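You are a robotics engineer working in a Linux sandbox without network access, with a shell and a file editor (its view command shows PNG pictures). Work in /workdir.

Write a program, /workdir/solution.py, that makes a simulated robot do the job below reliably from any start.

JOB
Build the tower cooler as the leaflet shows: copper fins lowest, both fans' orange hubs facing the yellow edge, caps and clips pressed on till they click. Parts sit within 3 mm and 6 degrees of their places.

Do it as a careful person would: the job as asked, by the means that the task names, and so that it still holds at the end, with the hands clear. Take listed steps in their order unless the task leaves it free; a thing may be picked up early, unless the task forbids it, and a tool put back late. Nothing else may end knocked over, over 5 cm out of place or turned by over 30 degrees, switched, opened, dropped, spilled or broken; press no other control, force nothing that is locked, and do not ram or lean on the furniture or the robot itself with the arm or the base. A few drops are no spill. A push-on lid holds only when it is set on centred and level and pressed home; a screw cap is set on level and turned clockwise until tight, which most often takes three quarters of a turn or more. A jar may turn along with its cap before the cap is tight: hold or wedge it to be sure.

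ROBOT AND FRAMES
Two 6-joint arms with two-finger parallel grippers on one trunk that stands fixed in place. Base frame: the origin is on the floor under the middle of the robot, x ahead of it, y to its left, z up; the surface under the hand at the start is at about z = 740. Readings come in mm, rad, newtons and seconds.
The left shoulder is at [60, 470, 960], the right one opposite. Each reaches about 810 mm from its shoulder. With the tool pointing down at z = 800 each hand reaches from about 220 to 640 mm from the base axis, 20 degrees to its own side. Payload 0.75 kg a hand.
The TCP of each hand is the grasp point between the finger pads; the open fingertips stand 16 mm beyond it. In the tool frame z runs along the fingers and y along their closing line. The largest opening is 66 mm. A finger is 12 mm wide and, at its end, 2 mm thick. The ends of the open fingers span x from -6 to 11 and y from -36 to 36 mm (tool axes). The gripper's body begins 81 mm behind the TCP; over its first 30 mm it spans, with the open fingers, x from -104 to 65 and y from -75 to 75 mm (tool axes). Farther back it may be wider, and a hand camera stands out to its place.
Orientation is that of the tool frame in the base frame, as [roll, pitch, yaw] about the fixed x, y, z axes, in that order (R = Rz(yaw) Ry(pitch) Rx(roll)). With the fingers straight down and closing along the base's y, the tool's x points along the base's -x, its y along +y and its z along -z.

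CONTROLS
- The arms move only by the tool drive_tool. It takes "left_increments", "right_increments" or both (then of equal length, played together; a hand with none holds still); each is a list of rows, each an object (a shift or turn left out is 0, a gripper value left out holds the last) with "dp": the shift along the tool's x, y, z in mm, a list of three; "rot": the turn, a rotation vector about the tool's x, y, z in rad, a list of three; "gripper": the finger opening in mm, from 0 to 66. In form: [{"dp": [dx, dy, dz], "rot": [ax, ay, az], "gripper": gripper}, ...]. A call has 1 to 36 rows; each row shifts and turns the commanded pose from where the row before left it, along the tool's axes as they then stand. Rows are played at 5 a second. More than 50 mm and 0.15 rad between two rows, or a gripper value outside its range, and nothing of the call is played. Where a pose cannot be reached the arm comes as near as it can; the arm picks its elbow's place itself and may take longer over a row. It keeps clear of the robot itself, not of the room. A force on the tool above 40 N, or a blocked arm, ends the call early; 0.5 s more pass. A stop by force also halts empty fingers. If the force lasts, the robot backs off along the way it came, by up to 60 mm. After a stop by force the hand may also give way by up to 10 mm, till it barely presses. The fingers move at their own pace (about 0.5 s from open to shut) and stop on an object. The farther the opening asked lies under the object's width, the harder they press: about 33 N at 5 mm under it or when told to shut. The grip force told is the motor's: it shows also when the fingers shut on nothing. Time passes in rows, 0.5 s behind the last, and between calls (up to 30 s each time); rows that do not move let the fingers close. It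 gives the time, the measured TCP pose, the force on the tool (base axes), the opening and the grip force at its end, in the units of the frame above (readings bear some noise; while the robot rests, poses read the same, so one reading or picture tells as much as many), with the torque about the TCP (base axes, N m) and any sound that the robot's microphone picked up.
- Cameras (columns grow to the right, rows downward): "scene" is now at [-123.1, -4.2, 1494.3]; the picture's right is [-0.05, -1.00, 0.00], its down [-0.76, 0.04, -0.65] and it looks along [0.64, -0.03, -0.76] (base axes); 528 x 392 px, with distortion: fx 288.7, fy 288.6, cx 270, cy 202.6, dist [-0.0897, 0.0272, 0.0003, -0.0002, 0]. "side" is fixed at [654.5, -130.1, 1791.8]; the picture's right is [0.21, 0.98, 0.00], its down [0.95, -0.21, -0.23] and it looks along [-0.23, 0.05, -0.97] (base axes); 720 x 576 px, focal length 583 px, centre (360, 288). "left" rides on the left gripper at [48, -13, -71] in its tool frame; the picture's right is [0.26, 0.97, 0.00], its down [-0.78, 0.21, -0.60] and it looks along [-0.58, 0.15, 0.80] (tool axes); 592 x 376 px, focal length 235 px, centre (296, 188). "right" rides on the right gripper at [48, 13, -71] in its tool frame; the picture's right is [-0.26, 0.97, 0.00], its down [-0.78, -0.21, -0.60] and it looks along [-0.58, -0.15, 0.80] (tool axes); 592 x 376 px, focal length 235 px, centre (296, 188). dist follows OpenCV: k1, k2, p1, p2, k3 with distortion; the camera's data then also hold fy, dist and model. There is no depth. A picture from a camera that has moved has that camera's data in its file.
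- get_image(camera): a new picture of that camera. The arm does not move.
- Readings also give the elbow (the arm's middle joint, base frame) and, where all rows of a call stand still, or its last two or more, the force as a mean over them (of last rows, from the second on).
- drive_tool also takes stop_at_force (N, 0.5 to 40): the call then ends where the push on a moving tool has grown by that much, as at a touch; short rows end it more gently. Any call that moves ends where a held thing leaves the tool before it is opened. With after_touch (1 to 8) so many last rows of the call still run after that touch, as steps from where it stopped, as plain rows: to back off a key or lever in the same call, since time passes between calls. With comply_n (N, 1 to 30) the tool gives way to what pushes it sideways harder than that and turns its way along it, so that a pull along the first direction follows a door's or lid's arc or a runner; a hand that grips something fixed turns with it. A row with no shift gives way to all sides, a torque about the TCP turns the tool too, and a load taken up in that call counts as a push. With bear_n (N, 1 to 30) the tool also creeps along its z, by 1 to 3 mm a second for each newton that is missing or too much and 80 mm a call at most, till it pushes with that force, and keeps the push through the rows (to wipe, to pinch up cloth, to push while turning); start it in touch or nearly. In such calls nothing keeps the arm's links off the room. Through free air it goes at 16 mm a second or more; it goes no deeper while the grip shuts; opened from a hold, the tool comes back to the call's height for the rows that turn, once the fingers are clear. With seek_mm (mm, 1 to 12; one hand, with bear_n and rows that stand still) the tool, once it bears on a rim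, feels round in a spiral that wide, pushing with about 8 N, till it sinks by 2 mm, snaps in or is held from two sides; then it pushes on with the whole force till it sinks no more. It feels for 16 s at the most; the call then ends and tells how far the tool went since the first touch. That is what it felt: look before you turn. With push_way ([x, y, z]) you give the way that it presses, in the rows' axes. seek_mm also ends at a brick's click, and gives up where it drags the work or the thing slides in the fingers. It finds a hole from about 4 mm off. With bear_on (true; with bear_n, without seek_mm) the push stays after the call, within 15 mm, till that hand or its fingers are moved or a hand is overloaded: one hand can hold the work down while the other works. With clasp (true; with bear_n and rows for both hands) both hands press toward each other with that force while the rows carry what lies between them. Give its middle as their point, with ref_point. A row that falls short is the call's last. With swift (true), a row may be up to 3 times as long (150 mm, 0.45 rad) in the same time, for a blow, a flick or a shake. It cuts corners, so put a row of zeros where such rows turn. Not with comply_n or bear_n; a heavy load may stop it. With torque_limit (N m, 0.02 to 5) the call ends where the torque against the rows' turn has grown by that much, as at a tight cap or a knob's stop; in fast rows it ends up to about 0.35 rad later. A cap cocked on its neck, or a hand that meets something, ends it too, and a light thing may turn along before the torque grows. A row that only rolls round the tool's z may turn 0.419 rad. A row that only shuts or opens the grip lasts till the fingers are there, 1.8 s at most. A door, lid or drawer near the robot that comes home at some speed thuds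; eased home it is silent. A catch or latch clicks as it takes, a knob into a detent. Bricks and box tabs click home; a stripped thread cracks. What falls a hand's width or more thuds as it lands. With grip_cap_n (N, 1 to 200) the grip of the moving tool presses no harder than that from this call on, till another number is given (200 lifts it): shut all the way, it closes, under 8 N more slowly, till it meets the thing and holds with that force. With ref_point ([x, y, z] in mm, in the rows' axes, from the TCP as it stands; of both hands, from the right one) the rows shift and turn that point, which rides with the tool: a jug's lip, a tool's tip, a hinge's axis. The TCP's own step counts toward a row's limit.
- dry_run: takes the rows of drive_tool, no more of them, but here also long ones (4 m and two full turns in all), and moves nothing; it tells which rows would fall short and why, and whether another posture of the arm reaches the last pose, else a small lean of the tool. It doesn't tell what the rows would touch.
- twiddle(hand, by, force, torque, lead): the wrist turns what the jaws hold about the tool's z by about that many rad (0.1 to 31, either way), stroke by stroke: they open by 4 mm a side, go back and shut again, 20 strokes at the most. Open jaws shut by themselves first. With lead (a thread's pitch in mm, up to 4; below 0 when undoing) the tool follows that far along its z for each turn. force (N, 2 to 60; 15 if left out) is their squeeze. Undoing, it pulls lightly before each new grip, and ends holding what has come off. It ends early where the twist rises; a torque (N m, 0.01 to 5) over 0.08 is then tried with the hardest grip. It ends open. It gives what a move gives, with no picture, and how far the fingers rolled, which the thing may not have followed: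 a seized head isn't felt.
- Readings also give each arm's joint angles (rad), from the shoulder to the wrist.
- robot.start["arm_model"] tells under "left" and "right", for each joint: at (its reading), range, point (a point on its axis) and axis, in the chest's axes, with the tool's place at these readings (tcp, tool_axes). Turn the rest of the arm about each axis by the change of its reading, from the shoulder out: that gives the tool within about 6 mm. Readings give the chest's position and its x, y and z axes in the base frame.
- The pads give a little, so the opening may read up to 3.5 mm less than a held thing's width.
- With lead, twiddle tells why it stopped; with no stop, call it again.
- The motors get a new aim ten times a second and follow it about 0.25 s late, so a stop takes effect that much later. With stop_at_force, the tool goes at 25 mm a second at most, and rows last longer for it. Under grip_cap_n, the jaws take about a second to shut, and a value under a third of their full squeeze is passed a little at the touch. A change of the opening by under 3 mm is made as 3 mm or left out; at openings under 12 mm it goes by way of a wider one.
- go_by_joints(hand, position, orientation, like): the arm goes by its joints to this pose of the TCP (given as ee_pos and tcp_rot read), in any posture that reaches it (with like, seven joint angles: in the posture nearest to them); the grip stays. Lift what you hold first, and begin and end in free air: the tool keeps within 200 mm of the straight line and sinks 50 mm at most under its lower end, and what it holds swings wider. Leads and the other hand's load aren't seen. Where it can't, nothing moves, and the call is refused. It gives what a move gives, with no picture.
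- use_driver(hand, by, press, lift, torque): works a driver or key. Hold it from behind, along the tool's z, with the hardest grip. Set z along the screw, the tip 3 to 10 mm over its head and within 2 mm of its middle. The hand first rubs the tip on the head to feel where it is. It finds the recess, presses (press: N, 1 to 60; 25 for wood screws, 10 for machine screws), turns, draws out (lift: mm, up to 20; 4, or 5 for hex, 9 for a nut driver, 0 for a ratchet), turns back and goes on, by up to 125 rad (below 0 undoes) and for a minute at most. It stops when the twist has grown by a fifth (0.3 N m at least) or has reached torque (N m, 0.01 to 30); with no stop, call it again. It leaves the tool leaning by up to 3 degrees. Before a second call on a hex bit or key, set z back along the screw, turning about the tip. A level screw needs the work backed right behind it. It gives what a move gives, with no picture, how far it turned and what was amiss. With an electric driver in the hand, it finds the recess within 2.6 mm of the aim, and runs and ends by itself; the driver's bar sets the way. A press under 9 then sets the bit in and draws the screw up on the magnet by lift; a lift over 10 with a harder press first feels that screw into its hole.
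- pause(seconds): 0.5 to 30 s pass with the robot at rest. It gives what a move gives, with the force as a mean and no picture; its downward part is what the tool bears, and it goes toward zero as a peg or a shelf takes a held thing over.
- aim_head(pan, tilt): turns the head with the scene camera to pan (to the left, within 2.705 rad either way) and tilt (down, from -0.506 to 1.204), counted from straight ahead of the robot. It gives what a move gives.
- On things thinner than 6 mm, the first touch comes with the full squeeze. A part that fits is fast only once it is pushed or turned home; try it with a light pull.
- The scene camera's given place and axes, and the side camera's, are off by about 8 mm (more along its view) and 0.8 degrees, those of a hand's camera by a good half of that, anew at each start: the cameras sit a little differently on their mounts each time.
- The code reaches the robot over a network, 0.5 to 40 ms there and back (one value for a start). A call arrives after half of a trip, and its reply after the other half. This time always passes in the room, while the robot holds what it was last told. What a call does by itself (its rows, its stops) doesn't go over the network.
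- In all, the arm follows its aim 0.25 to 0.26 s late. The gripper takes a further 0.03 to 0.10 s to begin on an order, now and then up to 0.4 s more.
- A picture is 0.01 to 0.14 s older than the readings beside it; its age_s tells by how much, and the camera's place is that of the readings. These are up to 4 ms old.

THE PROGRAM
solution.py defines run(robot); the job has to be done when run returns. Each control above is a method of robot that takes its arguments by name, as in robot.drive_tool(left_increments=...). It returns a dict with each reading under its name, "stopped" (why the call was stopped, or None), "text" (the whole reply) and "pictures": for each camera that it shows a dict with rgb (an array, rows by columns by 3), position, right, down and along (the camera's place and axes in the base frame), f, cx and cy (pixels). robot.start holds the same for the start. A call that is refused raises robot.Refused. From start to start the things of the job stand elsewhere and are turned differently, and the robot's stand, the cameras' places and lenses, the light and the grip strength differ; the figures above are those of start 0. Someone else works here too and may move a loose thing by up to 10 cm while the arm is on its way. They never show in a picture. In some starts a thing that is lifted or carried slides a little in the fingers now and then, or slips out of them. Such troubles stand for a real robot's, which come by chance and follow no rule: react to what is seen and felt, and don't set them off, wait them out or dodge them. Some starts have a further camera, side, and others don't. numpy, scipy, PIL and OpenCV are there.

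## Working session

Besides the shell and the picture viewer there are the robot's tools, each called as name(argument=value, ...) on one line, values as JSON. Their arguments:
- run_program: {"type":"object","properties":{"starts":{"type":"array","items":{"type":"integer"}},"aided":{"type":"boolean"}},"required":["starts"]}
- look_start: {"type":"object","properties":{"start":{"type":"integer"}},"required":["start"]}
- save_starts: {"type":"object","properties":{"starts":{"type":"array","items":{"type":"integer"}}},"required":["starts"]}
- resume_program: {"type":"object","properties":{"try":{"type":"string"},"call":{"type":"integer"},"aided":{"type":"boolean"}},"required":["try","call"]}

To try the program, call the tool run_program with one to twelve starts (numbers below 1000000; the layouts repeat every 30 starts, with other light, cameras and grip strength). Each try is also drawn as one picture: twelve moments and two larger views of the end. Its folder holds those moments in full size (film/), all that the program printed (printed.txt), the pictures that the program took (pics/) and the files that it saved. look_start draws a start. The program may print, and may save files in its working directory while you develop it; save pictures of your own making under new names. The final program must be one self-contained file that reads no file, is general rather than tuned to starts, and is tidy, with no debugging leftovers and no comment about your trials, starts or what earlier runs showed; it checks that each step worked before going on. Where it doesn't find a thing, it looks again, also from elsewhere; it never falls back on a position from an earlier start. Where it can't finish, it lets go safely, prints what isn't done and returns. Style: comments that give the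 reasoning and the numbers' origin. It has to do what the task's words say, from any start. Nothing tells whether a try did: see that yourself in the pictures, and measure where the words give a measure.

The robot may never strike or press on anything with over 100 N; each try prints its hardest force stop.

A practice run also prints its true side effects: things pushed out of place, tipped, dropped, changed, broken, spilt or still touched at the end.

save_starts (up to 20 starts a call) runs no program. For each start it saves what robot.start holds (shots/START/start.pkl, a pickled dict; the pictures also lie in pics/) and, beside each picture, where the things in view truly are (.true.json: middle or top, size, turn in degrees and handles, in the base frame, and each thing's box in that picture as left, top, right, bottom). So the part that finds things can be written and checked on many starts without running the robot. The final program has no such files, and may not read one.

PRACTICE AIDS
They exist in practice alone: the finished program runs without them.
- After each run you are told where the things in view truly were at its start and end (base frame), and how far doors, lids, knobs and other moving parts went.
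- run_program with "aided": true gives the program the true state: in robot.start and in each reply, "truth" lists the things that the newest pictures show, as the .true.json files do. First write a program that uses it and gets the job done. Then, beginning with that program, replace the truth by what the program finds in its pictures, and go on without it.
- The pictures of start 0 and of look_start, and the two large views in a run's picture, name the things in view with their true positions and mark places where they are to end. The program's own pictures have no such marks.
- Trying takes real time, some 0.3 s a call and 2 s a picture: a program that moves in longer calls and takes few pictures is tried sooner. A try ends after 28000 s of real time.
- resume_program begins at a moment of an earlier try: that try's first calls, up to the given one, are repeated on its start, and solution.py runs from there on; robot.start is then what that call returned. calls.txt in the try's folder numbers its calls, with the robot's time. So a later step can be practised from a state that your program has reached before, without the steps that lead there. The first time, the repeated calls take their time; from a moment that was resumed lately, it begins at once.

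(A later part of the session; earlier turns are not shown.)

```bash
cd /workdir; cat src/d_picture.py src/e_arm.py
```

```text
# ======================================================================================
# Pictures: a shape's pose is found by laying its edges on the picture's edges.
# ======================================================================================
class Fit:
    """A pose, how well the picture pins it down (information matrix, in its own axes), the
    share of its visible edges that were found, and how much edge was visible."""

    def __init__(self, pose, info, share, seen):
        self.pose, self.info, self.share, self.seen = pose, info, share, seen


class Picture:
    """A hand camera's picture.  Poses go in and out in the frame in which `camera` is given."""

    def __init__(self, data, camera):
        self.rgb = np.asarray(data["rgb"])
        self.focal = float(data["f"])
        self.centre = np.array([data["cx"], data["cy"]], float) - 0.5
        self.size = np.array(self.rgb.shape[1::-1])
        self.camera = camera
        self.image = cv2.GaussianBlur(self.rgb.astype(np.float32), (0, 0), 0.6)
        self.blind = np.zeros(self.rgb.shape[:2], np.uint8)
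        self.slopes = [cv2.Sobel(self.image, -1, *d) / 8 for d in ((1, 0), (0, 1))]
        # Most of a picture is plain, so the median slope measures the grain.
        self.faint = max(4.0, 3.5 * float(np.median(norm(self.slopes[0][::3, ::3], axis=2))))
        self.edge_maps = None
        self.arm = self.q = None    # who took it, and at which joint readings

    @property
    def eye(self):
        return self.camera[:3, 3]

    def project(self, points):
        X = (np.asarray(points, float) - self.eye) @ self.camera[:3, :3]
        return X[..., :2] / np.maximum(X[..., 2:], 1.0) * self.focal + self.centre

    def on_plane(self, pixels, z):
        """Where the rays through these pixels meet the level z."""
        p = (np.asarray(pixels, float) - self.centre) / self.focal
        rays = np.concatenate([p, np.ones_like(p[..., :1])], -1) @ self.camera[:3, :3].T
        return self.eye + rays * (z - self.eye[2]) / np.minimum(rays[..., 2:], -1e-3)

    def at(self, layer, pixels):
        p = np.clip(np.rint(pixels), 0, self.size - 1).astype(int)
        return layer[p[..., 1], p[..., 0]]

    def shows(self, pixels):
        return ((pixels > 2) & (pixels < self.size - 3)).all(-1) & (self.at(self.blind, pixels) == 0)

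    def outline(self, shape, pose, grow=0):
        """A mask of where a shape appears."""
        mask = np.zeros_like(self.blind)
        for _, _, corners in shape.solids:
            X = carry(pose, corners)
            X = X[(X - self.eye) @ self.camera[:3, 2] > 2]
            if len(X) > 2:
                hull = cv2.convexHull(np.rint(np.clip(self.project(X), -2e4, 2e4)).astype(np.int32))
                cv2.fillConvexPoly(mask, hull, 1)
        return cv2.dilate(mask, np.ones((2 * grow + 1,) * 2, np.uint8))

    def edges_of(self, shape, pose, screens=(), whole=False):
        """The shape's edge points that face the camera and aren't behind a screen (shape, pose);
        unless whole, only those in the clear part of the picture."""
        e = shape.seen_from(carry(inv(pose), self.eye))
        if not whole:
            e = e[self.shows(self.project(carry(pose, e[:, :3])))]
        for other, other_pose in screens:
            back = inv(other_pose)
            e = e[~other.hides(carry(back, self.eye), carry(back @ pose, e[:, :3]), 0.6)]
        return e

    def linearise(self, e, pose):
        """Pixels, normals, and the pixels' motion along the normals per motion of the pose."""
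        T = inv(self.camera) @ pose
        X = carry(T, e[:, :3])
        X[:, 2] = np.maximum(X[:, 2], 1.0)
        pixels = self.project(carry(pose, e[:, :3]))
        along = unit(self.project(carry(pose, e[:, :3] + 0.1 * e[:, 3:6])) - pixels)
        normals = np.c_[along[:, 1], -along[:, 0]]
        g = self.focal / X[:, 2:] * np.c_[normals, -(normals * X[:, :2]).sum(1) / X[:, 2]] @ T[:3, :3]
        return pixels, normals, np.c_[g, np.cross(e[:, :3], g)]

    def edges_near(self, pixels, normals, reach):
        """Offsets and merits of the three strongest colour steps along each normal."""
        s = np.arange(-reach - 1, reach + 1.01, 0.5)
        line = pixels[:, None] + normals[:, None] * s[:, None]
        beside = np.c_[-normals[:, 1], normals[:, 0]][:, None]
        profile = sum(cv2.remap(self.image, (line + a * beside).astype(np.float32), None, cv2.INTER_LINEAR,
                                borderMode=cv2.BORDER_REPLICATE) for a in (-1.2, 0, 1.2)) / 3
        slope = norm(profile[:, 2:] - profile[:, :-2], axis=2)
        a, b, c = slope[:, :-2], slope[:, 1:-1], slope[:, 2:]
        peaks = np.where((b > a) & (b >= c), b, 0)
        places = s[2:-2] + np.clip(0.25 * (a - c) / np.minimum(a - 2 * b + c, -1e-6), -0.25, 0.25)
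        best = np.argsort(-peaks, 1)[:, :3]
        peaks = np.take_along_axis(peaks, best, 1)
        merit = peaks ** 3 / (peaks ** 3 + self.faint ** 3) * np.sqrt(peaks / (peaks[:, :1] + 1e-6))
        return np.take_along_axis(places, best, 1), merit

    def fit(self, shape, pose, spread, reaches=(4, 2.5, 1.5), screens=(), expected=None):
        """Refine a pose.  `spread` is how far it may lie from `expected` (six deviations or an
        information matrix).  Each edge point is drawn to the steps near it, ever more choosily."""
        prior = np.diag(np.asarray(spread, float) ** -2) if np.ndim(spread) == 1 else spread
        expected = pose if expected is None else expected
        for reach in reaches:
            e = self.edges_of(shape, pose, screens)
            if len(e) < 8:
                return Fit(pose, np.zeros((6, 6)), 0.0, 0.0)
            pixels, normals, J = self.linearise(e, pose)
            places, merit = self.edges_near(pixels, normals, reach)
            x, x0 = np.zeros(6), offset(expected, pose)
            for width in np.geomspace(0.6 * reach, 0.3 * reach, 6):
                pull = merit * np.exp(-0.5 * ((places - (J @ x)[:, None]) / width) ** 2)
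                total = pull.sum(1)
                # Neighbouring points err alike, so each counts as if it were off by twice the width.
                weight = e[:, 13] * total / (total + 0.2) / (2 * width) ** 2
                info = J.T @ (J * weight[:, None])
                x = np.linalg.solve(info + prior, J.T @ (weight * (pull * places).sum(1) / (total + 1e-9)) - prior @ x0)
            pose = pose @ step(x)
        found = (merit * np.exp(-0.5 * ((places - (J @ x)[:, None]) / 0.8) ** 2)).max(1)
        return Fit(pose, info, float(found @ e[:, 13] / e[:, 13].sum()), float(e[:, 13].sum()))

    def maps(self):
        """For eight directions: how clearly an edge with that normal passes near each pixel."""
        if self.edge_maps is None:
            gx, gy = self.slopes
            xx, xy, yy = (gx * gx).sum(2), (gx * gy).sum(2), (gy * gy).sum(2)
            self.edge_maps = []
            for a in np.arange(8) * np.pi / 8:
                energy = np.cos(a) ** 2 * xx + np.sin(2 * a) * xy + np.sin(a) ** 2 * yy
                clear = energy / (energy + (1.3 * self.faint) ** 2) * (energy / (xx + yy + 1e-3)) ** 3
                clear = cv2.dilate(clear.astype(np.float32), np.ones((2, 2), np.uint8), anchor=(0, 0))
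                self.edge_maps.append(cv2.GaussianBlur(clear, (0, 0), 0.9))
            self.edge_maps = np.array(self.edge_maps)
        return self.edge_maps

    def search(self, shape, poses, reach, screens=(), keep=3):
        """Slide each of the poses level, up to `reach` either way; the best few, best first."""
        maps, found = self.maps(), []
        for pose in poses:
            e = self.edges_of(shape, pose, screens, whole=True)
            if len(e) < 8:
                continue
            e = e[::len(e) // 140 + 1]
            _, normals, _ = self.linearise(e, pose)
            way = np.rint(np.arctan2(normals[:, 1], normals[:, 0]) * 8 / np.pi).astype(int) % 8
            pitch = 1.6 * norm(pose[:3, 3] - self.eye) / self.focal
            ticks = np.arange(-int(reach / pitch), int(reach / pitch) + 1) * pitch
            slides = np.stack(np.meshgrid(ticks, ticks, [0.0]), -1).reshape(-1, 3)
            pixels = self.project(carry(pose, e[:, :3]) + slides[:, None])
            p = np.clip(np.rint(pixels - 0.5), 0, self.size - 1).astype(int)
            # A point out of sight neither proves nor disproves the pose.
            scores = np.where(self.shows(pixels), maps[way, p[..., 1], p[..., 0]], 0.25) @ e[:, 13] / e[:, 13].sum()
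            for _ in range(2):
                i = scores.argmax()
                found.append((scores[i], shift(*slides[i]) @ pose))
                scores[norm(slides - slides[i], axis=1) < 2.5 * pitch] = -1
        found.sort(key=lambda item: -item[0])
        return [pose for _, pose in found[:keep]]

    def find(self, shape, poses, reach, spread, screens=(), keep=3):
        """Search, refine the best few, and take the one that shows most edge."""
        fits = [self.fit(shape, pose, spread, screens=screens) for pose in self.search(shape, poses, reach, screens, keep)]
        return max(fits, key=lambda f: f.share * f.seen ** 0.3, default=Fit(poses[0], np.zeros((6, 6)), 0.0, 0.0))


def camera_mount(data, opening, nominal):
    """The camera's true pose in the tool frame, from where the dark fingers appear.  The mount
    is off by about 4.5 mm and 0.45 degrees, which is much for a grasp."""
    picture, fingers = Picture(data, nominal), finger_shape(opening)

    def outline_at(pose):
        eye = carry(inv(pose), picture.eye)
        e = picture.edges_of(fingers, pose)
        sides = [((eye - e[:, :3]) * e[:, k:k + 3]).sum(1) > 0 for k in (6, 9)]
        return e[sides[0] != sides[1]]

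    pose = np.eye(4)
    bright = cv2.GaussianBlur(np.log(picture.image.sum(2) + 30), (0, 0), 1.5)
    for reach, pitch in ((15, 1.5), (3, 0.6)):
        e = outline_at(pose)
        _, normals, J = picture.linearise(e, pose)
        outward = 2 * pitch * normals * np.sign((J[:, :3] * (e[:, 6:9] + e[:, 9:12])).sum(1))[:, None]
        ticks = np.arange(-reach, reach + 0.01, pitch)
        slides = np.stack(np.meshgrid(ticks, ticks, ticks), -1).reshape(-1, 3)
        pixels = picture.project(carry(pose, e[:, :3]) + slides[:, None])
        contrast = np.clip(picture.at(bright, pixels + outward) - picture.at(bright, pixels - outward), -0.5, 0.7)
        pose = shift(*slides[contrast.mean(1).argmax()]) @ pose
    rim = Shape()
    rim.edges = outline_at(pose)
    fit = picture.fit(rim, pose, (5, 5, 5, 0.006, 0.006, 0.006), expected=np.eye(4))
    return inv(fit.pose) @ nominal, fit.share


# ======================================================================================
# The arms.  Link sizes and joint ranges are those of robot.start["arm_model"].
# ======================================================================================
TABLE = 740.0
CRUISE = TABLE + 140    # hands and loads travel above this: the finished tower is 126 high
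UPPER_ARM, FOREARM, HAND, ELBOW_BEND = 305.85, 300.0, 199.75, 0.19596
REACH = 598.0           # of the wrist's centre, a little short of the stretched arm
JOINT_AXES = (2, 1, 1, 2, 1, 2)
JOINT_RANGES = np.array([[-2.9, -1.7, 0.1, -2.9, 0.15, -2.9], [2.9, 1.15, 3.0, 2.9, 2.1, 2.9]])
# A joint stands still until its aim is this far ahead of it (measured by coming to the same
# pose from both sides).
PLAY = np.array([3.5, 11.5, 6.0, 2.5, 1.0, 4.5]) * 1e-3

STIFFNESS = np.array([87, 290, 190, 77, 200, 40]) * 1e3     # N mm per rad, from the joints' lag under a known pull


class Trouble(Exception):
    """Something did not go as planned; the step is begun again from what can be seen."""

    def __init__(self, message, lost=None):
        super().__init__(message)
        self.lost = lost        # a part that has to be looked for


def pose_from(position, axes):
    T = shift(*position)
    T[:3, :3] = Rotation.from_matrix(axes).as_matrix()
    return T


def camera_pose(data):
    return pose_from(data["position"], np.c_[data["right"], data["down"], data["along"]])


def pointing_down(yaw, pitch=0.0):
    """The tool's axes when its camera looks toward `yaw` and its tips swing that way by `pitch`."""
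    return turn(z=yaw) @ turn(y=np.pi - pitch)


def sag(q):
    """How far the joints hang from their aims under the arm's own weight (measured)."""
    return np.array([0, 6 + 15 * np.sin(q[1] + ELBOW_BEND) + 6 * np.sin(q[1] + q[2]), 8.5, 0, -2, 0]) * 1e-3


class Arm:
    """Poses are true ones: `errors` (six joint zeros, a shift of the shoulder and a misfit of the
    hand, all learnt from pictures) stand between them and the joint readings q."""

    def __init__(self, robot, side):
        self.robot, self.side = robot, side
        self.shoulder = np.array([60.0, 470.0 if side == "left" else -470.0, 960.0])
        self.errors = np.zeros(15)
        self.load = None        # the part in the fingers
        self.grasp = None       # that part's pose in the tool frame
        self.hold = None        # how it is held
        self.picture = None     # the first picture with it
        self.clicked = False    # whether a click was heard since this was last cleared
        self.read(robot.pause(seconds=0.5))
        self.aim = self.q - sag(self.q)
        data = robot.get_image(camera=side)["pictures"][side]
        self.told_mount = inv(self.chain(self.q)[-1]) @ camera_pose(data)
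        self.mount, self.mount_share = camera_mount(data, self.opening, self.told_mount)

    def read(self, reply):
        self.reply = reply
        self.clicked |= bool(re.search("heard:.*(snap|click)", reply["text"]))
        axes = Rotation.from_euler("xyz", reply[self.side + "_tcp_rot"]).as_matrix()
        self.q = self.inverse(pose_from(reply[self.side + "_ee_pos"], axes))
        self.opening = reply[self.side + "_gripper_width"]

    # ---- kinematics
    def chain(self, q):
        """The frames of the six joints and of the tool."""
        waist = shift(*self.shoulder) @ turn(z=q[0])
        shoulder = waist @ turn(y=q[1] + ELBOW_BEND)
        elbow = shoulder @ shift(z=UPPER_ARM) @ turn(y=q[2] - ELBOW_BEND)
        forearm = elbow @ turn(z=q[3])
        wrist = forearm @ shift(z=FOREARM) @ turn(y=q[4])
        hand = wrist @ turn(z=q[5])
        return waist, shoulder, elbow, forearm, wrist, hand, hand @ shift(z=HAND)

    def inverse(self, T):
        w = T[:3, 3] - HAND * T[:3, 2] - self.shoulder
        d, waist, rise = norm(w), np.arctan2(w[1], w[0]), np.arctan2(np.hypot(w[0], w[1]), w[2])
        upper = rise - np.arccos(np.clip((UPPER_ARM ** 2 + d * d - FOREARM ** 2) / (2 * UPPER_ARM * d), -1, 1))
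        fore = rise + np.arccos(np.clip((FOREARM ** 2 + d * d - UPPER_ARM ** 2) / (2 * FOREARM * d), -1, 1))
        M = (turn(z=waist) @ turn(y=fore))[:3, :3].T @ T[:3, :3]
        return np.array([waist, upper - ELBOW_BEND, fore - upper + ELBOW_BEND, np.arctan2(M[1, 2], M[0, 2]),
                         np.arccos(np.clip(M[2, 2], -1, 1)), np.arctan2(M[2, 1], -M[2, 0])])

    def pose_at(self, q):
        return shift(*self.errors[6:9]) @ self.chain(q + self.errors[:6])[-1] @ step(self.errors[9:])

    @property
    def pose(self):
        return self.pose_at(self.q)

    def joints_for(self, T):
        return self.inverse(shift(*-self.errors[6:9]) @ T @ inv(step(self.errors[9:]))) - self.errors[:6]

    def stretch(self, T):
        """How far the wrist's centre is from the shoulder at this pose."""
        return norm(T[:3, 3] - HAND * T[:3, 2] - self.shoulder - self.errors[6:9])

    def reaches(self, T, spare=0.0):
        """`spare` is kept in hand for corrections: mm of reach, and a hundredth as many rad."""
        if self.stretch(T) > REACH - spare:
            return False
        q = self.joints_for(T)
        return bool((q > JOINT_RANGES[0] + spare / 100).all() and (q < JOINT_RANGES[1] - spare / 100).all())

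    def drawn_in(self, T):
        """The pose moved level toward the shoulder as far as is needed to reach it."""
        w = T[:3, 3] - HAND * T[:3, 2] - self.shoulder - self.errors[6:9]
        excess = norm(w[:2]) - np.sqrt(max((REACH - 3) ** 2 - w[2] ** 2, 1.0))
        return shift(*-unit(w[:2]) * max(excess, 0.0)) @ T

    def strain(self, q, force):
        """How far the joints' aims must lead for the fingertips to exert this force."""
        frames = self.chain(q)
        tips = carry(frames[-1], TIP)
        return np.array([np.cross(tips - T[:3, 3], force) @ T[:3, k] for T, k in zip(frames, JOINT_AXES)]) / STIFFNESS

    # ---- motion
    def drive(self, aims, grip=None, **options):
        """Send joint aims as rows.  A call that ends early leaves the aim unknown."""
        T, rows = self.chain(self.aim)[-1], []
        for q in aims:
            goal, excess = self.chain(q)[-1], np.inf
            while excess > 1:
                d = offset(T, goal)
                excess = max(norm(d[:3]) / 48, norm(d[3:]) / 0.145, 1)
                d = np.r_[(d[:3] / excess).round(1), (d[3:] / excess).round(3)]     # so that rounding cannot add up
                rows.append({"dp": d[:3].tolist(), "rot": d[3:].tolist()})
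                T = T @ step(d)
        if grip is not None:
            rows[0]["gripper"] = float(grip)
        self.aim = self.inverse(T)
        for i in range(0, len(rows), 36):
            self.read(self.robot.drive_tool(**{self.side + "_increments": rows[i:i + 36]}, **options))
            if self.reply["stopped"]:
                self.aim = self.q - sag(self.q)
                raise Trouble("%s arm stopped: %s" % (self.side, self.reply["stopped"]))

    def follow(self, path, grip=None, free=True):
        """Go through these joint readings.  A joint that has to move is aimed ahead by its play;
        one that hasn't is aimed at the middle of its play, where friction holds it still."""
        lead, aims = np.zeros(6), []
        for before, q in zip([self.q] + path, path):
            lead = np.clip(lead + (q - before) / 1e-3, -1, 1)
            aims.append(q - sag(q) + np.rint(lead * 0.7) * PLAY)
        self.drive(aims + [aims[-1]] * (len(aims) > 2), grip)
        if free:
            # What is left over in free air shows that the robot's aim isn't quite where we take it to be.
            self.aim = self.aim + 0.7 * np.clip(self.q - path[-1], -0.03, 0.03) * (np.abs(lead) > 0.7)

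    def paced(self, corners, pace):
        """Rows along a chain of joint readings, at most `pace` mm and pace / 320 rad each."""
        corners = np.array(corners)
        poses = [self.chain(q)[-1] for q in corners]
        steps = [max(norm(d[:3]), 320 * norm(d[3:]), 1e-6) for d in map(offset, poses, poses[1:])]
        way = np.r_[0, np.cumsum(steps)]
        n = int(np.ceil(way[-1] / pace))
        speed = np.minimum(1, np.minimum(np.arange(n + 2) + 1, n + 2 - np.arange(n + 2)) / 3) if n > 1 else np.ones(1)
        speed = np.insert(speed, len(speed) // 2, np.ones(max(0, int(np.ceil(way[-1] / pace - speed.sum())))))
        marks = np.cumsum(speed) / speed.sum() * way[-1]
        return list(np.array([np.interp(marks, way, column) for column in corners.T]).T)

    def straight(self, A, B):
        """Joint readings along the straight way from A to B."""
        d = offset(A, B)
        n = int(max(norm(d[:3]) / 8, norm(d[3:]) / 0.05)) + 1
        return [self.joints_for(self.drawn_in(A @ step(d * k / n))) if k < n else self.joints_for(B) for k in range(1, n + 1)]

    def move(self, *poses, pace=25.0, grip=None, free=True):
        """Go in straight lines through these poses."""
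        if not self.reaches(poses[-1], -5):
            raise Trouble("the %s arm cannot reach a pose" % self.side)
        corners = [self.q]
        for A, B in zip((self.pose,) + poses, poses):
            corners += self.straight(A, B)
        if np.abs(np.diff(corners, axis=0)).max() > 0.5:
            raise Trouble("the %s wrist would have to flip" % self.side)
        self.follow(self.paced(corners, pace), grip, free)

    def set_grip(self, opening):
        self.drive([self.aim] * 4, opening)

    def lowest(self, T):
        """The height of the lowest point of the hand or its load."""
        points = hand_points(self.opening)
        if self.load is not None:
            points = np.vstack([points] + [carry(self.grasp, corners) for _, _, corners in SHAPES[self.load.kind].solids])
        return carry(T, points)[:, 2].min()

    def raised(self, T, floor=CRUISE):
        return self.drawn_in(shift(z=max(0.0, floor - self.lowest(T))) @ T)

    def travel(self, T, grip=None, floor=CRUISE):
        """Rise, swing over by the joints (which keeps the wrist inside its range), and come down."""
        if not self.reaches(T, -5):
            raise Trouble("the %s arm cannot reach a pose" % self.side)
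        here = self.pose
        start, end = self.raised(here, floor), self.raised(T, floor)
        q0, q1 = self.joints_for(start), self.joints_for(end)
        over = [self.joints_for(self.raised(self.pose_at(q0 + (q1 - q0) * t), floor)) for t in np.linspace(0, 1, 13)[1:]]
        corners = [self.q] + self.straight(here, start) + over + self.straight(end, T)
        self.follow(self.paced(corners, 40.0 if self.load is None else 30.0), grip)

    def park(self):
        """Fold up beside the work, where the other arm never comes."""
        rest = shift(270, self.shoulder[1] * 1.1, 960) @ pointing_down(0.0)
        if norm(self.pose[:3, 3] - rest[:3, 3]) > 60:
            self.travel(rest)

    # ---- looking
    def look(self):
        data = self.robot.get_image(camera=self.side)["pictures"][self.side]
        self.q = self.inverse(camera_pose(data) @ inv(self.told_mount))
        picture = Picture(data, self.pose @ self.mount)
        picture.blind = picture.outline(finger_shape(self.opening), self.pose, 3)
        picture.arm, picture.q = self, self.q
        return picture

    def viewpoint(self, target, distance, yaw=None, pitch=0.0, floor=CRUISE):
        """A pose that shows `target` in the clear band above the fingers, as nearly as wished."""
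        outward = np.arctan2(*(np.asarray(target[:2]) - self.shoulder[:2])[::-1])
        ray = self.mount[:3, :3] @ unit([0.0, -0.46, 1.0])
        for more in np.arange(0, 60, 5) * DEG:
            for share in (1.0, 0.6, 0.3, 0.0):
                T = pointing_down(outward + share * wrap((outward if yaw is None else yaw) - outward), pitch + more)
                sight = T[:3, :3] @ ray
                T[:3, 3] = target - distance * sight - T[:3, :3] @ self.mount[:3, 3]
                T[:3, 3] += sight * max(0.0, floor - self.lowest(T)) / sight[2]
                if self.reaches(T, 3):
                    return T
        return None
```

```bash
cd /workdir; cat src/f_sight.py src/g_world.py
```

```text
# ======================================================================================
# Sighting parts anywhere in a picture: colours propose, edges decide.
# ======================================================================================
MAT = np.array([83.0, 142.0, 148.0])    # the mat's usual colour serves as the white balance


@functools.lru_cache(1)
def colours(picture):
    """Masks by name.  Hue is in degrees, saturation runs to 1 and value to 255."""
    def split(rgb):
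        h, s, v = cv2.split(cv2.cvtColor(rgb, cv2.COLOR_RGB2HSV))
        return h, s, v, (h > 165) & (h < 200) & (s > 0.3) & (v > 50) & (picture.blind == 0)

    rgb = picture.image
    mat = split(rgb)[3]
    if mat.sum() > 1500:
        rgb = (rgb * MAT / np.median(rgb[mat], axis=0)).astype(np.float32)
    h, s, v, mat = split(rgb)
    warmth = (rgb[..., 0] - rgb[..., 2]) / (v + 1)
    copper = (h >= 11) & (h < 34) & (s > 0.38) & (v > 45)
    dark = (v < 55) | ((v < 110) & (s < 0.3))
    return {"mat": mat, "copper": copper, "dark": dark, "frame": dark | copper,
            "red": ((h > 340) | (h < 11)) & (s > 0.35) & (v > 45),
            "yellow": (h > 38) & (h < 75) & (s > 0.42) & (v > 110),
            "blue": (h > 208) & (h < 245) & (s > 0.42) & (v > 55),
            "pale": (v > 125) & (s < 0.25) & (warmth < 0.1)}


def lattice(xs, ys, zs):
    return np.stack(np.meshgrid(xs, ys, zs), -1).reshape(-1, 3).astype(float)


def ring(x, y, z):
    points = lattice(np.linspace(-x, x, 6), np.linspace(-y, y, 5), z)
    return points[(np.abs(points[:, 0]) == x) | (np.abs(points[:, 1]) == y)]


def plate_paint(colour):
    return [(colour, True, lattice((-34, -25, -8, 8, 25, 34), (-16, -5, 5, 16), PLATE)), (colour, False, ring(47, 29, 4))]


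# For each kind: (colour, whether it must be there or must not, points in the part's frame).
PAINT = {
    "copper": plate_paint("copper"), "aluminium": plate_paint("pale"), "cover": plate_paint("blue"),
    "cradle": [("pale", True, lattice((-38, -10, 10, 38), (-45, -18, 18, 45), 17)), ("pale", False, ring(53, 60, 11))],
    "core": [("copper", True, lattice((-32, 0, 32), (-13, 13), BLOCK_TOP)),
             ("yellow", True, lattice(np.linspace(-54, 54, 7), -51.5, 16)),
             ("dark", True, lattice((-57, 57), (-38, 34, 47), 16))],
    "fan": [("frame", True, np.vstack([lattice((-35, -18, 0, 18, 35), (-8, 8), 78), lattice((-35, 35), (-8, 8), (4, 14, 66))])),
            ("frame", False, np.vstack([ring(46, 18, 82), ring(46, 18, 0)]))],
    "clip": [("red", True, np.vstack([lattice(0, np.linspace(-47, 47, 7), 20), lattice(0, 0, (4, 8, 12))])),
             ("red", False, np.vstack([lattice(0, (-45, -25, 0, 25, 45), 33), lattice(0, (-30, -18, 18, 30), 6)]))]}
# How each kind is found lying: packs lie on pegs in a tray, a clip on its side, where the
# socket props it up by 6 degrees.  Each is (pose, turn after which it looks the same).
RESTS = {"copper": (shift(z=TABLE + 15), np.pi), "aluminium": (shift(z=TABLE + 15), np.pi),
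         "cover": (shift(z=TABLE), np.pi), "cradle": (shift(z=TABLE), np.pi), "core": (shift(z=TABLE), 2 * np.pi),
         "fan": (shift(z=TABLE), np.pi), "clip": (shift(z=TABLE + 10) @ turn(y=96 * DEG), 2 * np.pi)}
# The least share of edges and agreement of colours at which a sighting is believed.
PROOF = {"core": (0.66, 0.7), "cradle": (0.73, 0.72), "copper": (0.76, 0.8), "aluminium": (0.75, 0.82),
         "cover": (0.75, 0.8), "fan": (0.65, 0.7), "clip": (0.64, 0.82)}
BENCH = lattice(np.arange(170, 800, 4), np.arange(-640, 520, 4), 0)


def painted(picture, patches, pose, slides=np.zeros((1, 3))):
    """For each slide of the pose, how well each patch agrees; what is out of sight counts half."""
    scores = []
    for colour, wanted, points in patches:
        pixels = picture.project(carry(pose, points) + slides[:, None])
        scores.append(np.where(picture.shows(pixels), picture.at(colours(picture)[colour], pixels) == wanted, 0.5).mean(1))
    return np.array(scores)


def proposals(picture, kind, rest, period, least):
    """Poses on the bench at which the colours look like this kind, best first."""
    patches, found = PAINT[kind], []
    colour, _, points = patches[0]
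    pixels = picture.project(BENCH + (0, 0, carry(rest, points)[0, 2]))
    seeds = BENCH[picture.shows(pixels) & picture.at(cv2.dilate(colours(picture)[colour].astype(np.uint8), np.ones((3, 3))) > 0, pixels)]
    for yaw in np.arange(0, period - 0.01, 10 * DEG):
        pose = turn(z=yaw) @ rest
        middle = shift(*-carry(pose, points).mean(0)[:2]) @ pose
        slides = seeds[painted(picture, [(colour, True, points[::3])], middle, seeds)[0] > 0.65]
        scores = painted(picture, patches, middle, slides)
        good = (scores[0] > 0.7) & (scores.min(0) > 0.45) & (scores.mean(0) > least)
        found += [(score, slide, middle) for score, slide in zip(scores.mean(0)[good], slides[good])]
    found.sort(key=lambda item: -item[0])
    kept = []
    for score, slide, middle in found:
        if len(kept) < 7 and all(norm(slide - other) > 24 for other, _ in kept):
            kept.append((slide, shift(*slide) @ middle))
    return [pose for _, pose in kept]


def turned(pose, angle, about=(0, 0, 0)):
    """The pose turned about the vertical through one of its points."""
    pivot = carry(pose, about)
    return shift(*pivot) @ turn(z=angle) @ shift(*-pivot) @ pose


def parts_in(picture, kinds=PROOF, tumbled=False):
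    """(kind, fit) for every part of these kinds that the picture shows well.  What has tumbled
    may lie higher or lower than usual, or lean on something."""
    found = []
    for kind in kinds:
        shape, (least_share, least_paint) = SHAPES[kind], PROOF[kind]
        spread = (8, 15, 8, 0.15, 0.15, 0.15) if kind == "clip" else (15, 15, 8, 0.03, 0.03, 0.15)
        tilts = [np.eye(4)]
        if tumbled:
            spread, least_paint = (15, 15, 15, 0.25, 0.25, 0.25), least_paint - 0.08
            tilts += [turn(x=0.3), turn(x=-0.3), turn(y=0.25), turn(y=-0.25)]
        for pose in proposals(picture, kind, *RESTS[kind], least_paint - 0.04):
            fit = picture.find(shape, [turned(pose, a * DEG) @ tilt for a in (-8, 0, 8) for tilt in tilts], 7, spread, keep=1 + len(tilts))
            if tumbled:
                fit = picture.fit(shape, fit.pose, spread)
            in_view = fit.seen / picture.edges_of(shape, fit.pose, whole=True)[:, 13].sum()
            if fit.share > least_share and in_view > 0.55 and painted(picture, PAINT[kind], fit.pose).mean() > least_paint:
                found.append((kind, fit))
    found.sort(key=lambda item: -item[1].share)
    return [(kind, fit) for i, (kind, fit) in enumerate(found)
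            if not any(kind == k and norm(f.pose[:3, 3] - fit.pose[:3, 3]) < 22 for k, f in found[:i])]


def caps_in(picture):
    """Fits for the pale blobs of a cap's size.  Each pins down only the line of sight."""
    pale = colours(picture)["pale"].astype(np.uint8)
    count, labels, stats, middles = cv2.connectedComponentsWithStats(pale)
    thickness = cv2.distanceTransform(pale, cv2.DIST_L2, 5)
    found = []
    for i in np.flatnonzero(stats[1:, cv2.CC_STAT_AREA] > 10) + 1:
        x, y, w, h, area = stats[i]
        place = picture.on_plane(middles[i], TABLE + 12)
        sight = place - picture.eye
        scale = sight @ picture.camera[:3, 2] / picture.focal                 # mm per pixel
        size = area * scale ** 2 * (unit(sight) @ picture.camera[:3, 2])      # a cap shows 113 to 180 square mm
        radius = thickness[y:y + h, x:x + w][labels[y:y + h, x:x + w] == i].max() * scale
        if (65 < size < 300 and radius > 3.8 and area > 0.5 * w * h and picture.shows(np.array([[x, y], [x + w, y + h]])).all()
                and (place[:2] > BENCH[0, :2]).all() and (place[:2] < BENCH[-1, :2]).all()):
            info = np.zeros((6, 6))
            info[:3, :3] = (np.eye(3) - np.outer(unit(sight), unit(sight))) / (1.0 + scale) ** 2
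            found.append(("cap", Fit(shift(*place - 9 * UP), info, 0.8, 1.0)))
    return found


def cap_at(place, tilt, yaw=0.0):
    """A cap with its middle at this place: upright (tilt 0), on its side (90) or upside down (180)."""
    return shift(*place) @ turn(z=yaw) @ turn(y=tilt * DEG) @ shift(z=-6)


def cap_merit(picture, fit):
    """From above, a cap on its side is nearly a square.  But its highlights run along its
    axis, and its open end is dark."""
    pose, eye = fit.pose, carry(inv(fit.pose), picture.eye) - (0, 0, 6)
    facing = unit(eye)[2]
    grey = picture.image.sum(2)
    side = carry(pose, 6 * unit(eye * (1, 1, 0)) + lattice((-2, 0, 2), (-2, 0, 2), (3, 5, 7, 9)))
    axis = unit(picture.project(side[0] + pose[:3, 2]) - picture.project(side[0]))
    slopes = np.stack([picture.at(slope, picture.project(side)).sum(1) for slope in picture.slopes], 1)
    stripes = 1 - 2 * ((slopes @ axis) ** 2).sum() / ((slopes ** 2).sum() + 1) if abs(facing) < 0.7 else 0.0
    end = 12.3 * (facing > 0)
    centre = picture.at(grey, picture.project(carry(pose, lattice((-1, 1), (-1, 1), end)))).mean()
    rim = picture.at(grey, picture.project(carry(pose, np.c_[circle(0, 0, 4.4), np.full(20, end)]))).mean()
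    hole = np.clip((0.85 - centre / (rim + 1)) / 0.15, -1, 1) if abs(facing) > 0.4 else 0.0
    return fit.share + 0.12 * min(stripes, 0.3) - 0.1 * np.sign(facing) * hole


def cap_near(picture, expected, reach):
    """The fit of a cap near the expected one, however it lies."""
    shape, place, fits = SHAPES["cap"], carry(expected, (0, 0, 6)), []
    yaw = heading(expected, 1) - np.pi / 2
    for tilt, turns in ((0, 1), (180, 1), (90, 12)):
        spread = (8, 8, 8, 0.3 if tilt == 90 else 0.01, 0.01, 0.01)
        for pose in picture.search(shape, [cap_at(place, tilt, yaw + k * np.pi / 6) for k in range(turns)], reach, keep=1 + turns):
            fits.append(picture.fit(shape, pose, spread, (2.5, 1.5, 1.2)))
    fit = max(fits, key=lambda fit: cap_merit(picture, fit) + 0.06 * (fit.pose[:3, 2] @ expected[:3, 2] > 0.8))
    # So small a thing tells its distance badly, but it rests on the mat or on a plate 8 mm thick.
    place = carry(fit.pose, (0, 0, 6))
    height = min((TABLE + 6, TABLE + 14), key=lambda z: abs(z - place[2]))
    if place[2] < TABLE + 18:
        place = picture.on_plane(picture.project(place), height)
    tilt = 90 * round(lean(fit.pose) / (90 * DEG))
    return picture.fit(shape, cap_at(place, tilt, heading(fit.pose, 1) - np.pi / 2),
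                       (0.3, 5, 5, 0.1, 0.01, 0.01) if tilt == 90 else (5, 5, 0.3, 0.01, 0.01, 0.01), (1.5, 1.2))


def hub_vote(picture, pose):
    """Positive if this fan's orange hub is on its -y face, negative if on the other; 0 if the
    picture cannot tell."""
    eye = carry(inv(pose), picture.eye) - (0, 0, 40)
    side = np.sign(eye[1])
    facing = (abs(eye[1]) - 12.5) / norm(eye)
    pixels = picture.project(carry(pose, lattice((-5, 0, 5), 12 * side, (35, 40, 45))))
    if facing < 0.15 or not picture.shows(pixels).all():
        return 0.0
    orange = picture.at(colours(picture)["copper"], pixels).mean()
    return -side * facing * (2 * orange - 0.5)
# ======================================================================================
# The bench: where the parts lie.  The same sightings teach the arms' errors, because a part
# that lies still has to appear in one place, level, from every posture of both arms.
# ======================================================================================
COUNTS = {"core": 1, "cradle": 1, "cover": 1, "copper": 2, "aluminium": 4, "fan": 2, "clip": 2, "cap": 4}
ERROR_SPREAD = np.array([0.012, 0.012, 0.012, 0.035, 0.03, 0.07, 6, 3, 4, 1, 1, 1, 0.005, 0.005, 0.005])
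READING_SPREAD = np.array([0.4, 0.4, 0.4, 0.004, 0.004, 0.004])     # what these errors leave unexplained
HALF_TURN = turn(z=np.pi)


class Sighting:
    def __init__(self, picture, kind, fit):
        self.arm, self.q, self.kind, self.share = picture.arm, picture.q, kind, fit.share
        self.seen = inv(picture.camera) @ fit.pose
        self.hub = hub_vote(picture, fit.pose) if kind == "fan" else 0.0
        # Blur makes a part look a little larger or smaller, so its distance is less sure than the fit says.
        along = np.r_[carry(inv(fit.pose), picture.eye), 0, 0, 0] * 0.012
        self.variance = inv(fit.info + np.diag([1e-4] * 3 + [1.0] * 3)) + np.outer(along, along)

    @property
    def pose(self):
        return self.arm.pose_at(self.q) @ self.arm.mount @ self.seen

    def turn_like(self, pose):
        """All but the core look the same after half a turn, and a cap after any."""
        if self.kind == "cap":
            self.seen = self.seen @ turn(z=heading(pose) - heading(self.pose))
        elif self.kind != "core" and self.pose[:3, 0] @ pose[:3, 0] < 0:
            flip = np.array([-1, -1, 1, -1, -1, 1])
            self.seen, self.hub, self.variance = self.seen @ HALF_TURN, -self.hub, self.variance * np.outer(flip, flip)

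    def linearise(self, pose):
        """The miss against this pose, and its change with each of the arm's errors."""
        frames = [shift(*self.arm.errors[6:9]) @ T for T in self.arm.chain(self.q + self.arm.errors[:6])]
        here = frames[-1] @ step(self.arm.errors[9:]) @ self.arm.mount @ self.seen
        axes = np.array([T[:3, k] for T, k in zip(frames, JOINT_AXES)] + list(frames[-1][:3, :3].T))
        pivots = np.array([T[:3, 3] for T in frames[:6] + frames[-1:] * 3])
        turns = np.c_[np.cross(axes, here[:3, 3] - pivots), axes]
        shifts = np.c_[np.vstack([np.eye(3), axes[6:]]), np.zeros((6, 3))]
        twists = np.vstack([turns[:6], shifts, turns[6:]])
        return offset(pose, here), (twists.reshape(-1, 3) @ pose[:3, :3]).reshape(-1, 6).T


class Stay:
    """A part's time in one place, with the sightings of it there."""

    def __init__(self, kind, pose, sightings=()):
        self.kind, self.pose, self.sightings = kind, pose, list(sightings)
        self.height = {"cap": TABLE + 3}.get(kind) or RESTS[kind][0][2, 3]

    @property
    def evidence(self):
        return sum(s.share - 0.55 for s in self.sightings)

    def rest_error(self):
        """How far the pose is from lying as its kind lies, in deviations, and the derivative."""
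        loose = self.kind in ("clip", "cap")
        J = np.zeros((3, 6))
        J[0, :3] = self.pose[2, :3] / (5.0 if loose else 1.0)
        miss = [(self.pose[2, 3] - self.height) / (5.0 if loose else 1.0), 0, 0]
        if self.kind != "clip":
            J[1, 3] = J[2, 4] = 1 / 0.003
            miss[1:] = self.pose[2, 1] / 0.003, -self.pose[2, 0] / 0.003
        return np.array(miss), J


def adjust(arms, stays, rounds=4):
    """Least squares over both arms' errors and all the stays' poses; outliers fade out."""
    size = 15 * len(arms) + 6 * len(stays)
    for _ in range(rounds):
        H, g = np.zeros((size, size)), np.zeros(size)
        for k, arm in enumerate(arms):
            own = np.arange(15 * k, 15 * k + 15)
            H[own, own] += ERROR_SPREAD ** -2
            g[own] += arm.errors / ERROR_SPREAD ** 2
        for k, stay in enumerate(stays):
            own = 15 * len(arms) + np.arange(6 * k, 6 * k + 6)
            miss, J = stay.rest_error()
            H[np.ix_(own, own)] += J.T @ J + 1e-6 * np.eye(6)
            g[own] += J.T @ miss
            for s in stay.sightings:
                s.turn_like(stay.pose)
                miss, J = s.linearise(stay.pose)
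                W = inv(s.variance + J[:, 9:] * READING_SPREAD ** 2 @ J[:, 9:].T)
                W /= 1 + miss @ W @ miss / 10
                J = np.c_[J, -np.eye(6)]
                both = np.r_[15 * arms.index(s.arm) + np.arange(15), own]
                H[np.ix_(both, both)] += J.T @ W @ J
                g[both] += J.T @ W @ miss
        change = -np.linalg.solve(H, g)
        for k, arm in enumerate(arms):
            arm.errors = arm.errors + change[15 * k:15 * k + 15]
        for stay, d in zip(stays, change[15 * len(arms):].reshape(-1, 6)):
            stay.pose = stay.pose @ step(d)


def grouped(sightings, gate):
    """Sightings of one kind that agree within gate(kind) become one stay."""
    stays = []
    for s in sorted(sightings, key=lambda s: -s.share):
        pose = s.pose
        if s.kind != "clip":        # along the line of sight to the height at which it should be
            eye, height = (s.arm.pose_at(s.q) @ s.arm.mount)[:3, 3], Stay(s.kind, pose).height
            pose = shift(*eye + (pose[:3, 3] - eye) * (height - eye[2]) / (pose[2, 3] - eye[2])) @ turn(z=heading(pose))
        period = 2 * np.pi if s.kind in ("core", "clip") else np.pi
        near = [(norm(stay.pose[:2, 3] - pose[:2, 3]), k) for k, stay in enumerate(stays) if stay.kind == s.kind
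                and (s.kind == "cap" or abs(wrap(heading(stay.pose, 1) - heading(pose, 1), period)) < 0.35)]
        if near and min(near)[0] < gate(s.kind):
            stays[min(near)[1]].sightings.append(s)
        else:
            stays.append(Stay(s.kind, pose, [s]))
    return stays


def reconciled(arms, sightings):
    """Before the arms are known, only the parts that exist once can be matched between pictures."""
    sure = [s for s in sightings if s.kind not in ("fan", "cap", "clip")]
    adjust(arms, grouped(sure, lambda kind: 90 if COUNTS[kind] == 1 else 0), 6)
    adjust(arms, grouped(sure, lambda kind: 25))
    stays = grouped(sightings, lambda kind: 11 if kind == "cap" else 15)
    adjust(arms, stays)
    return stays
```

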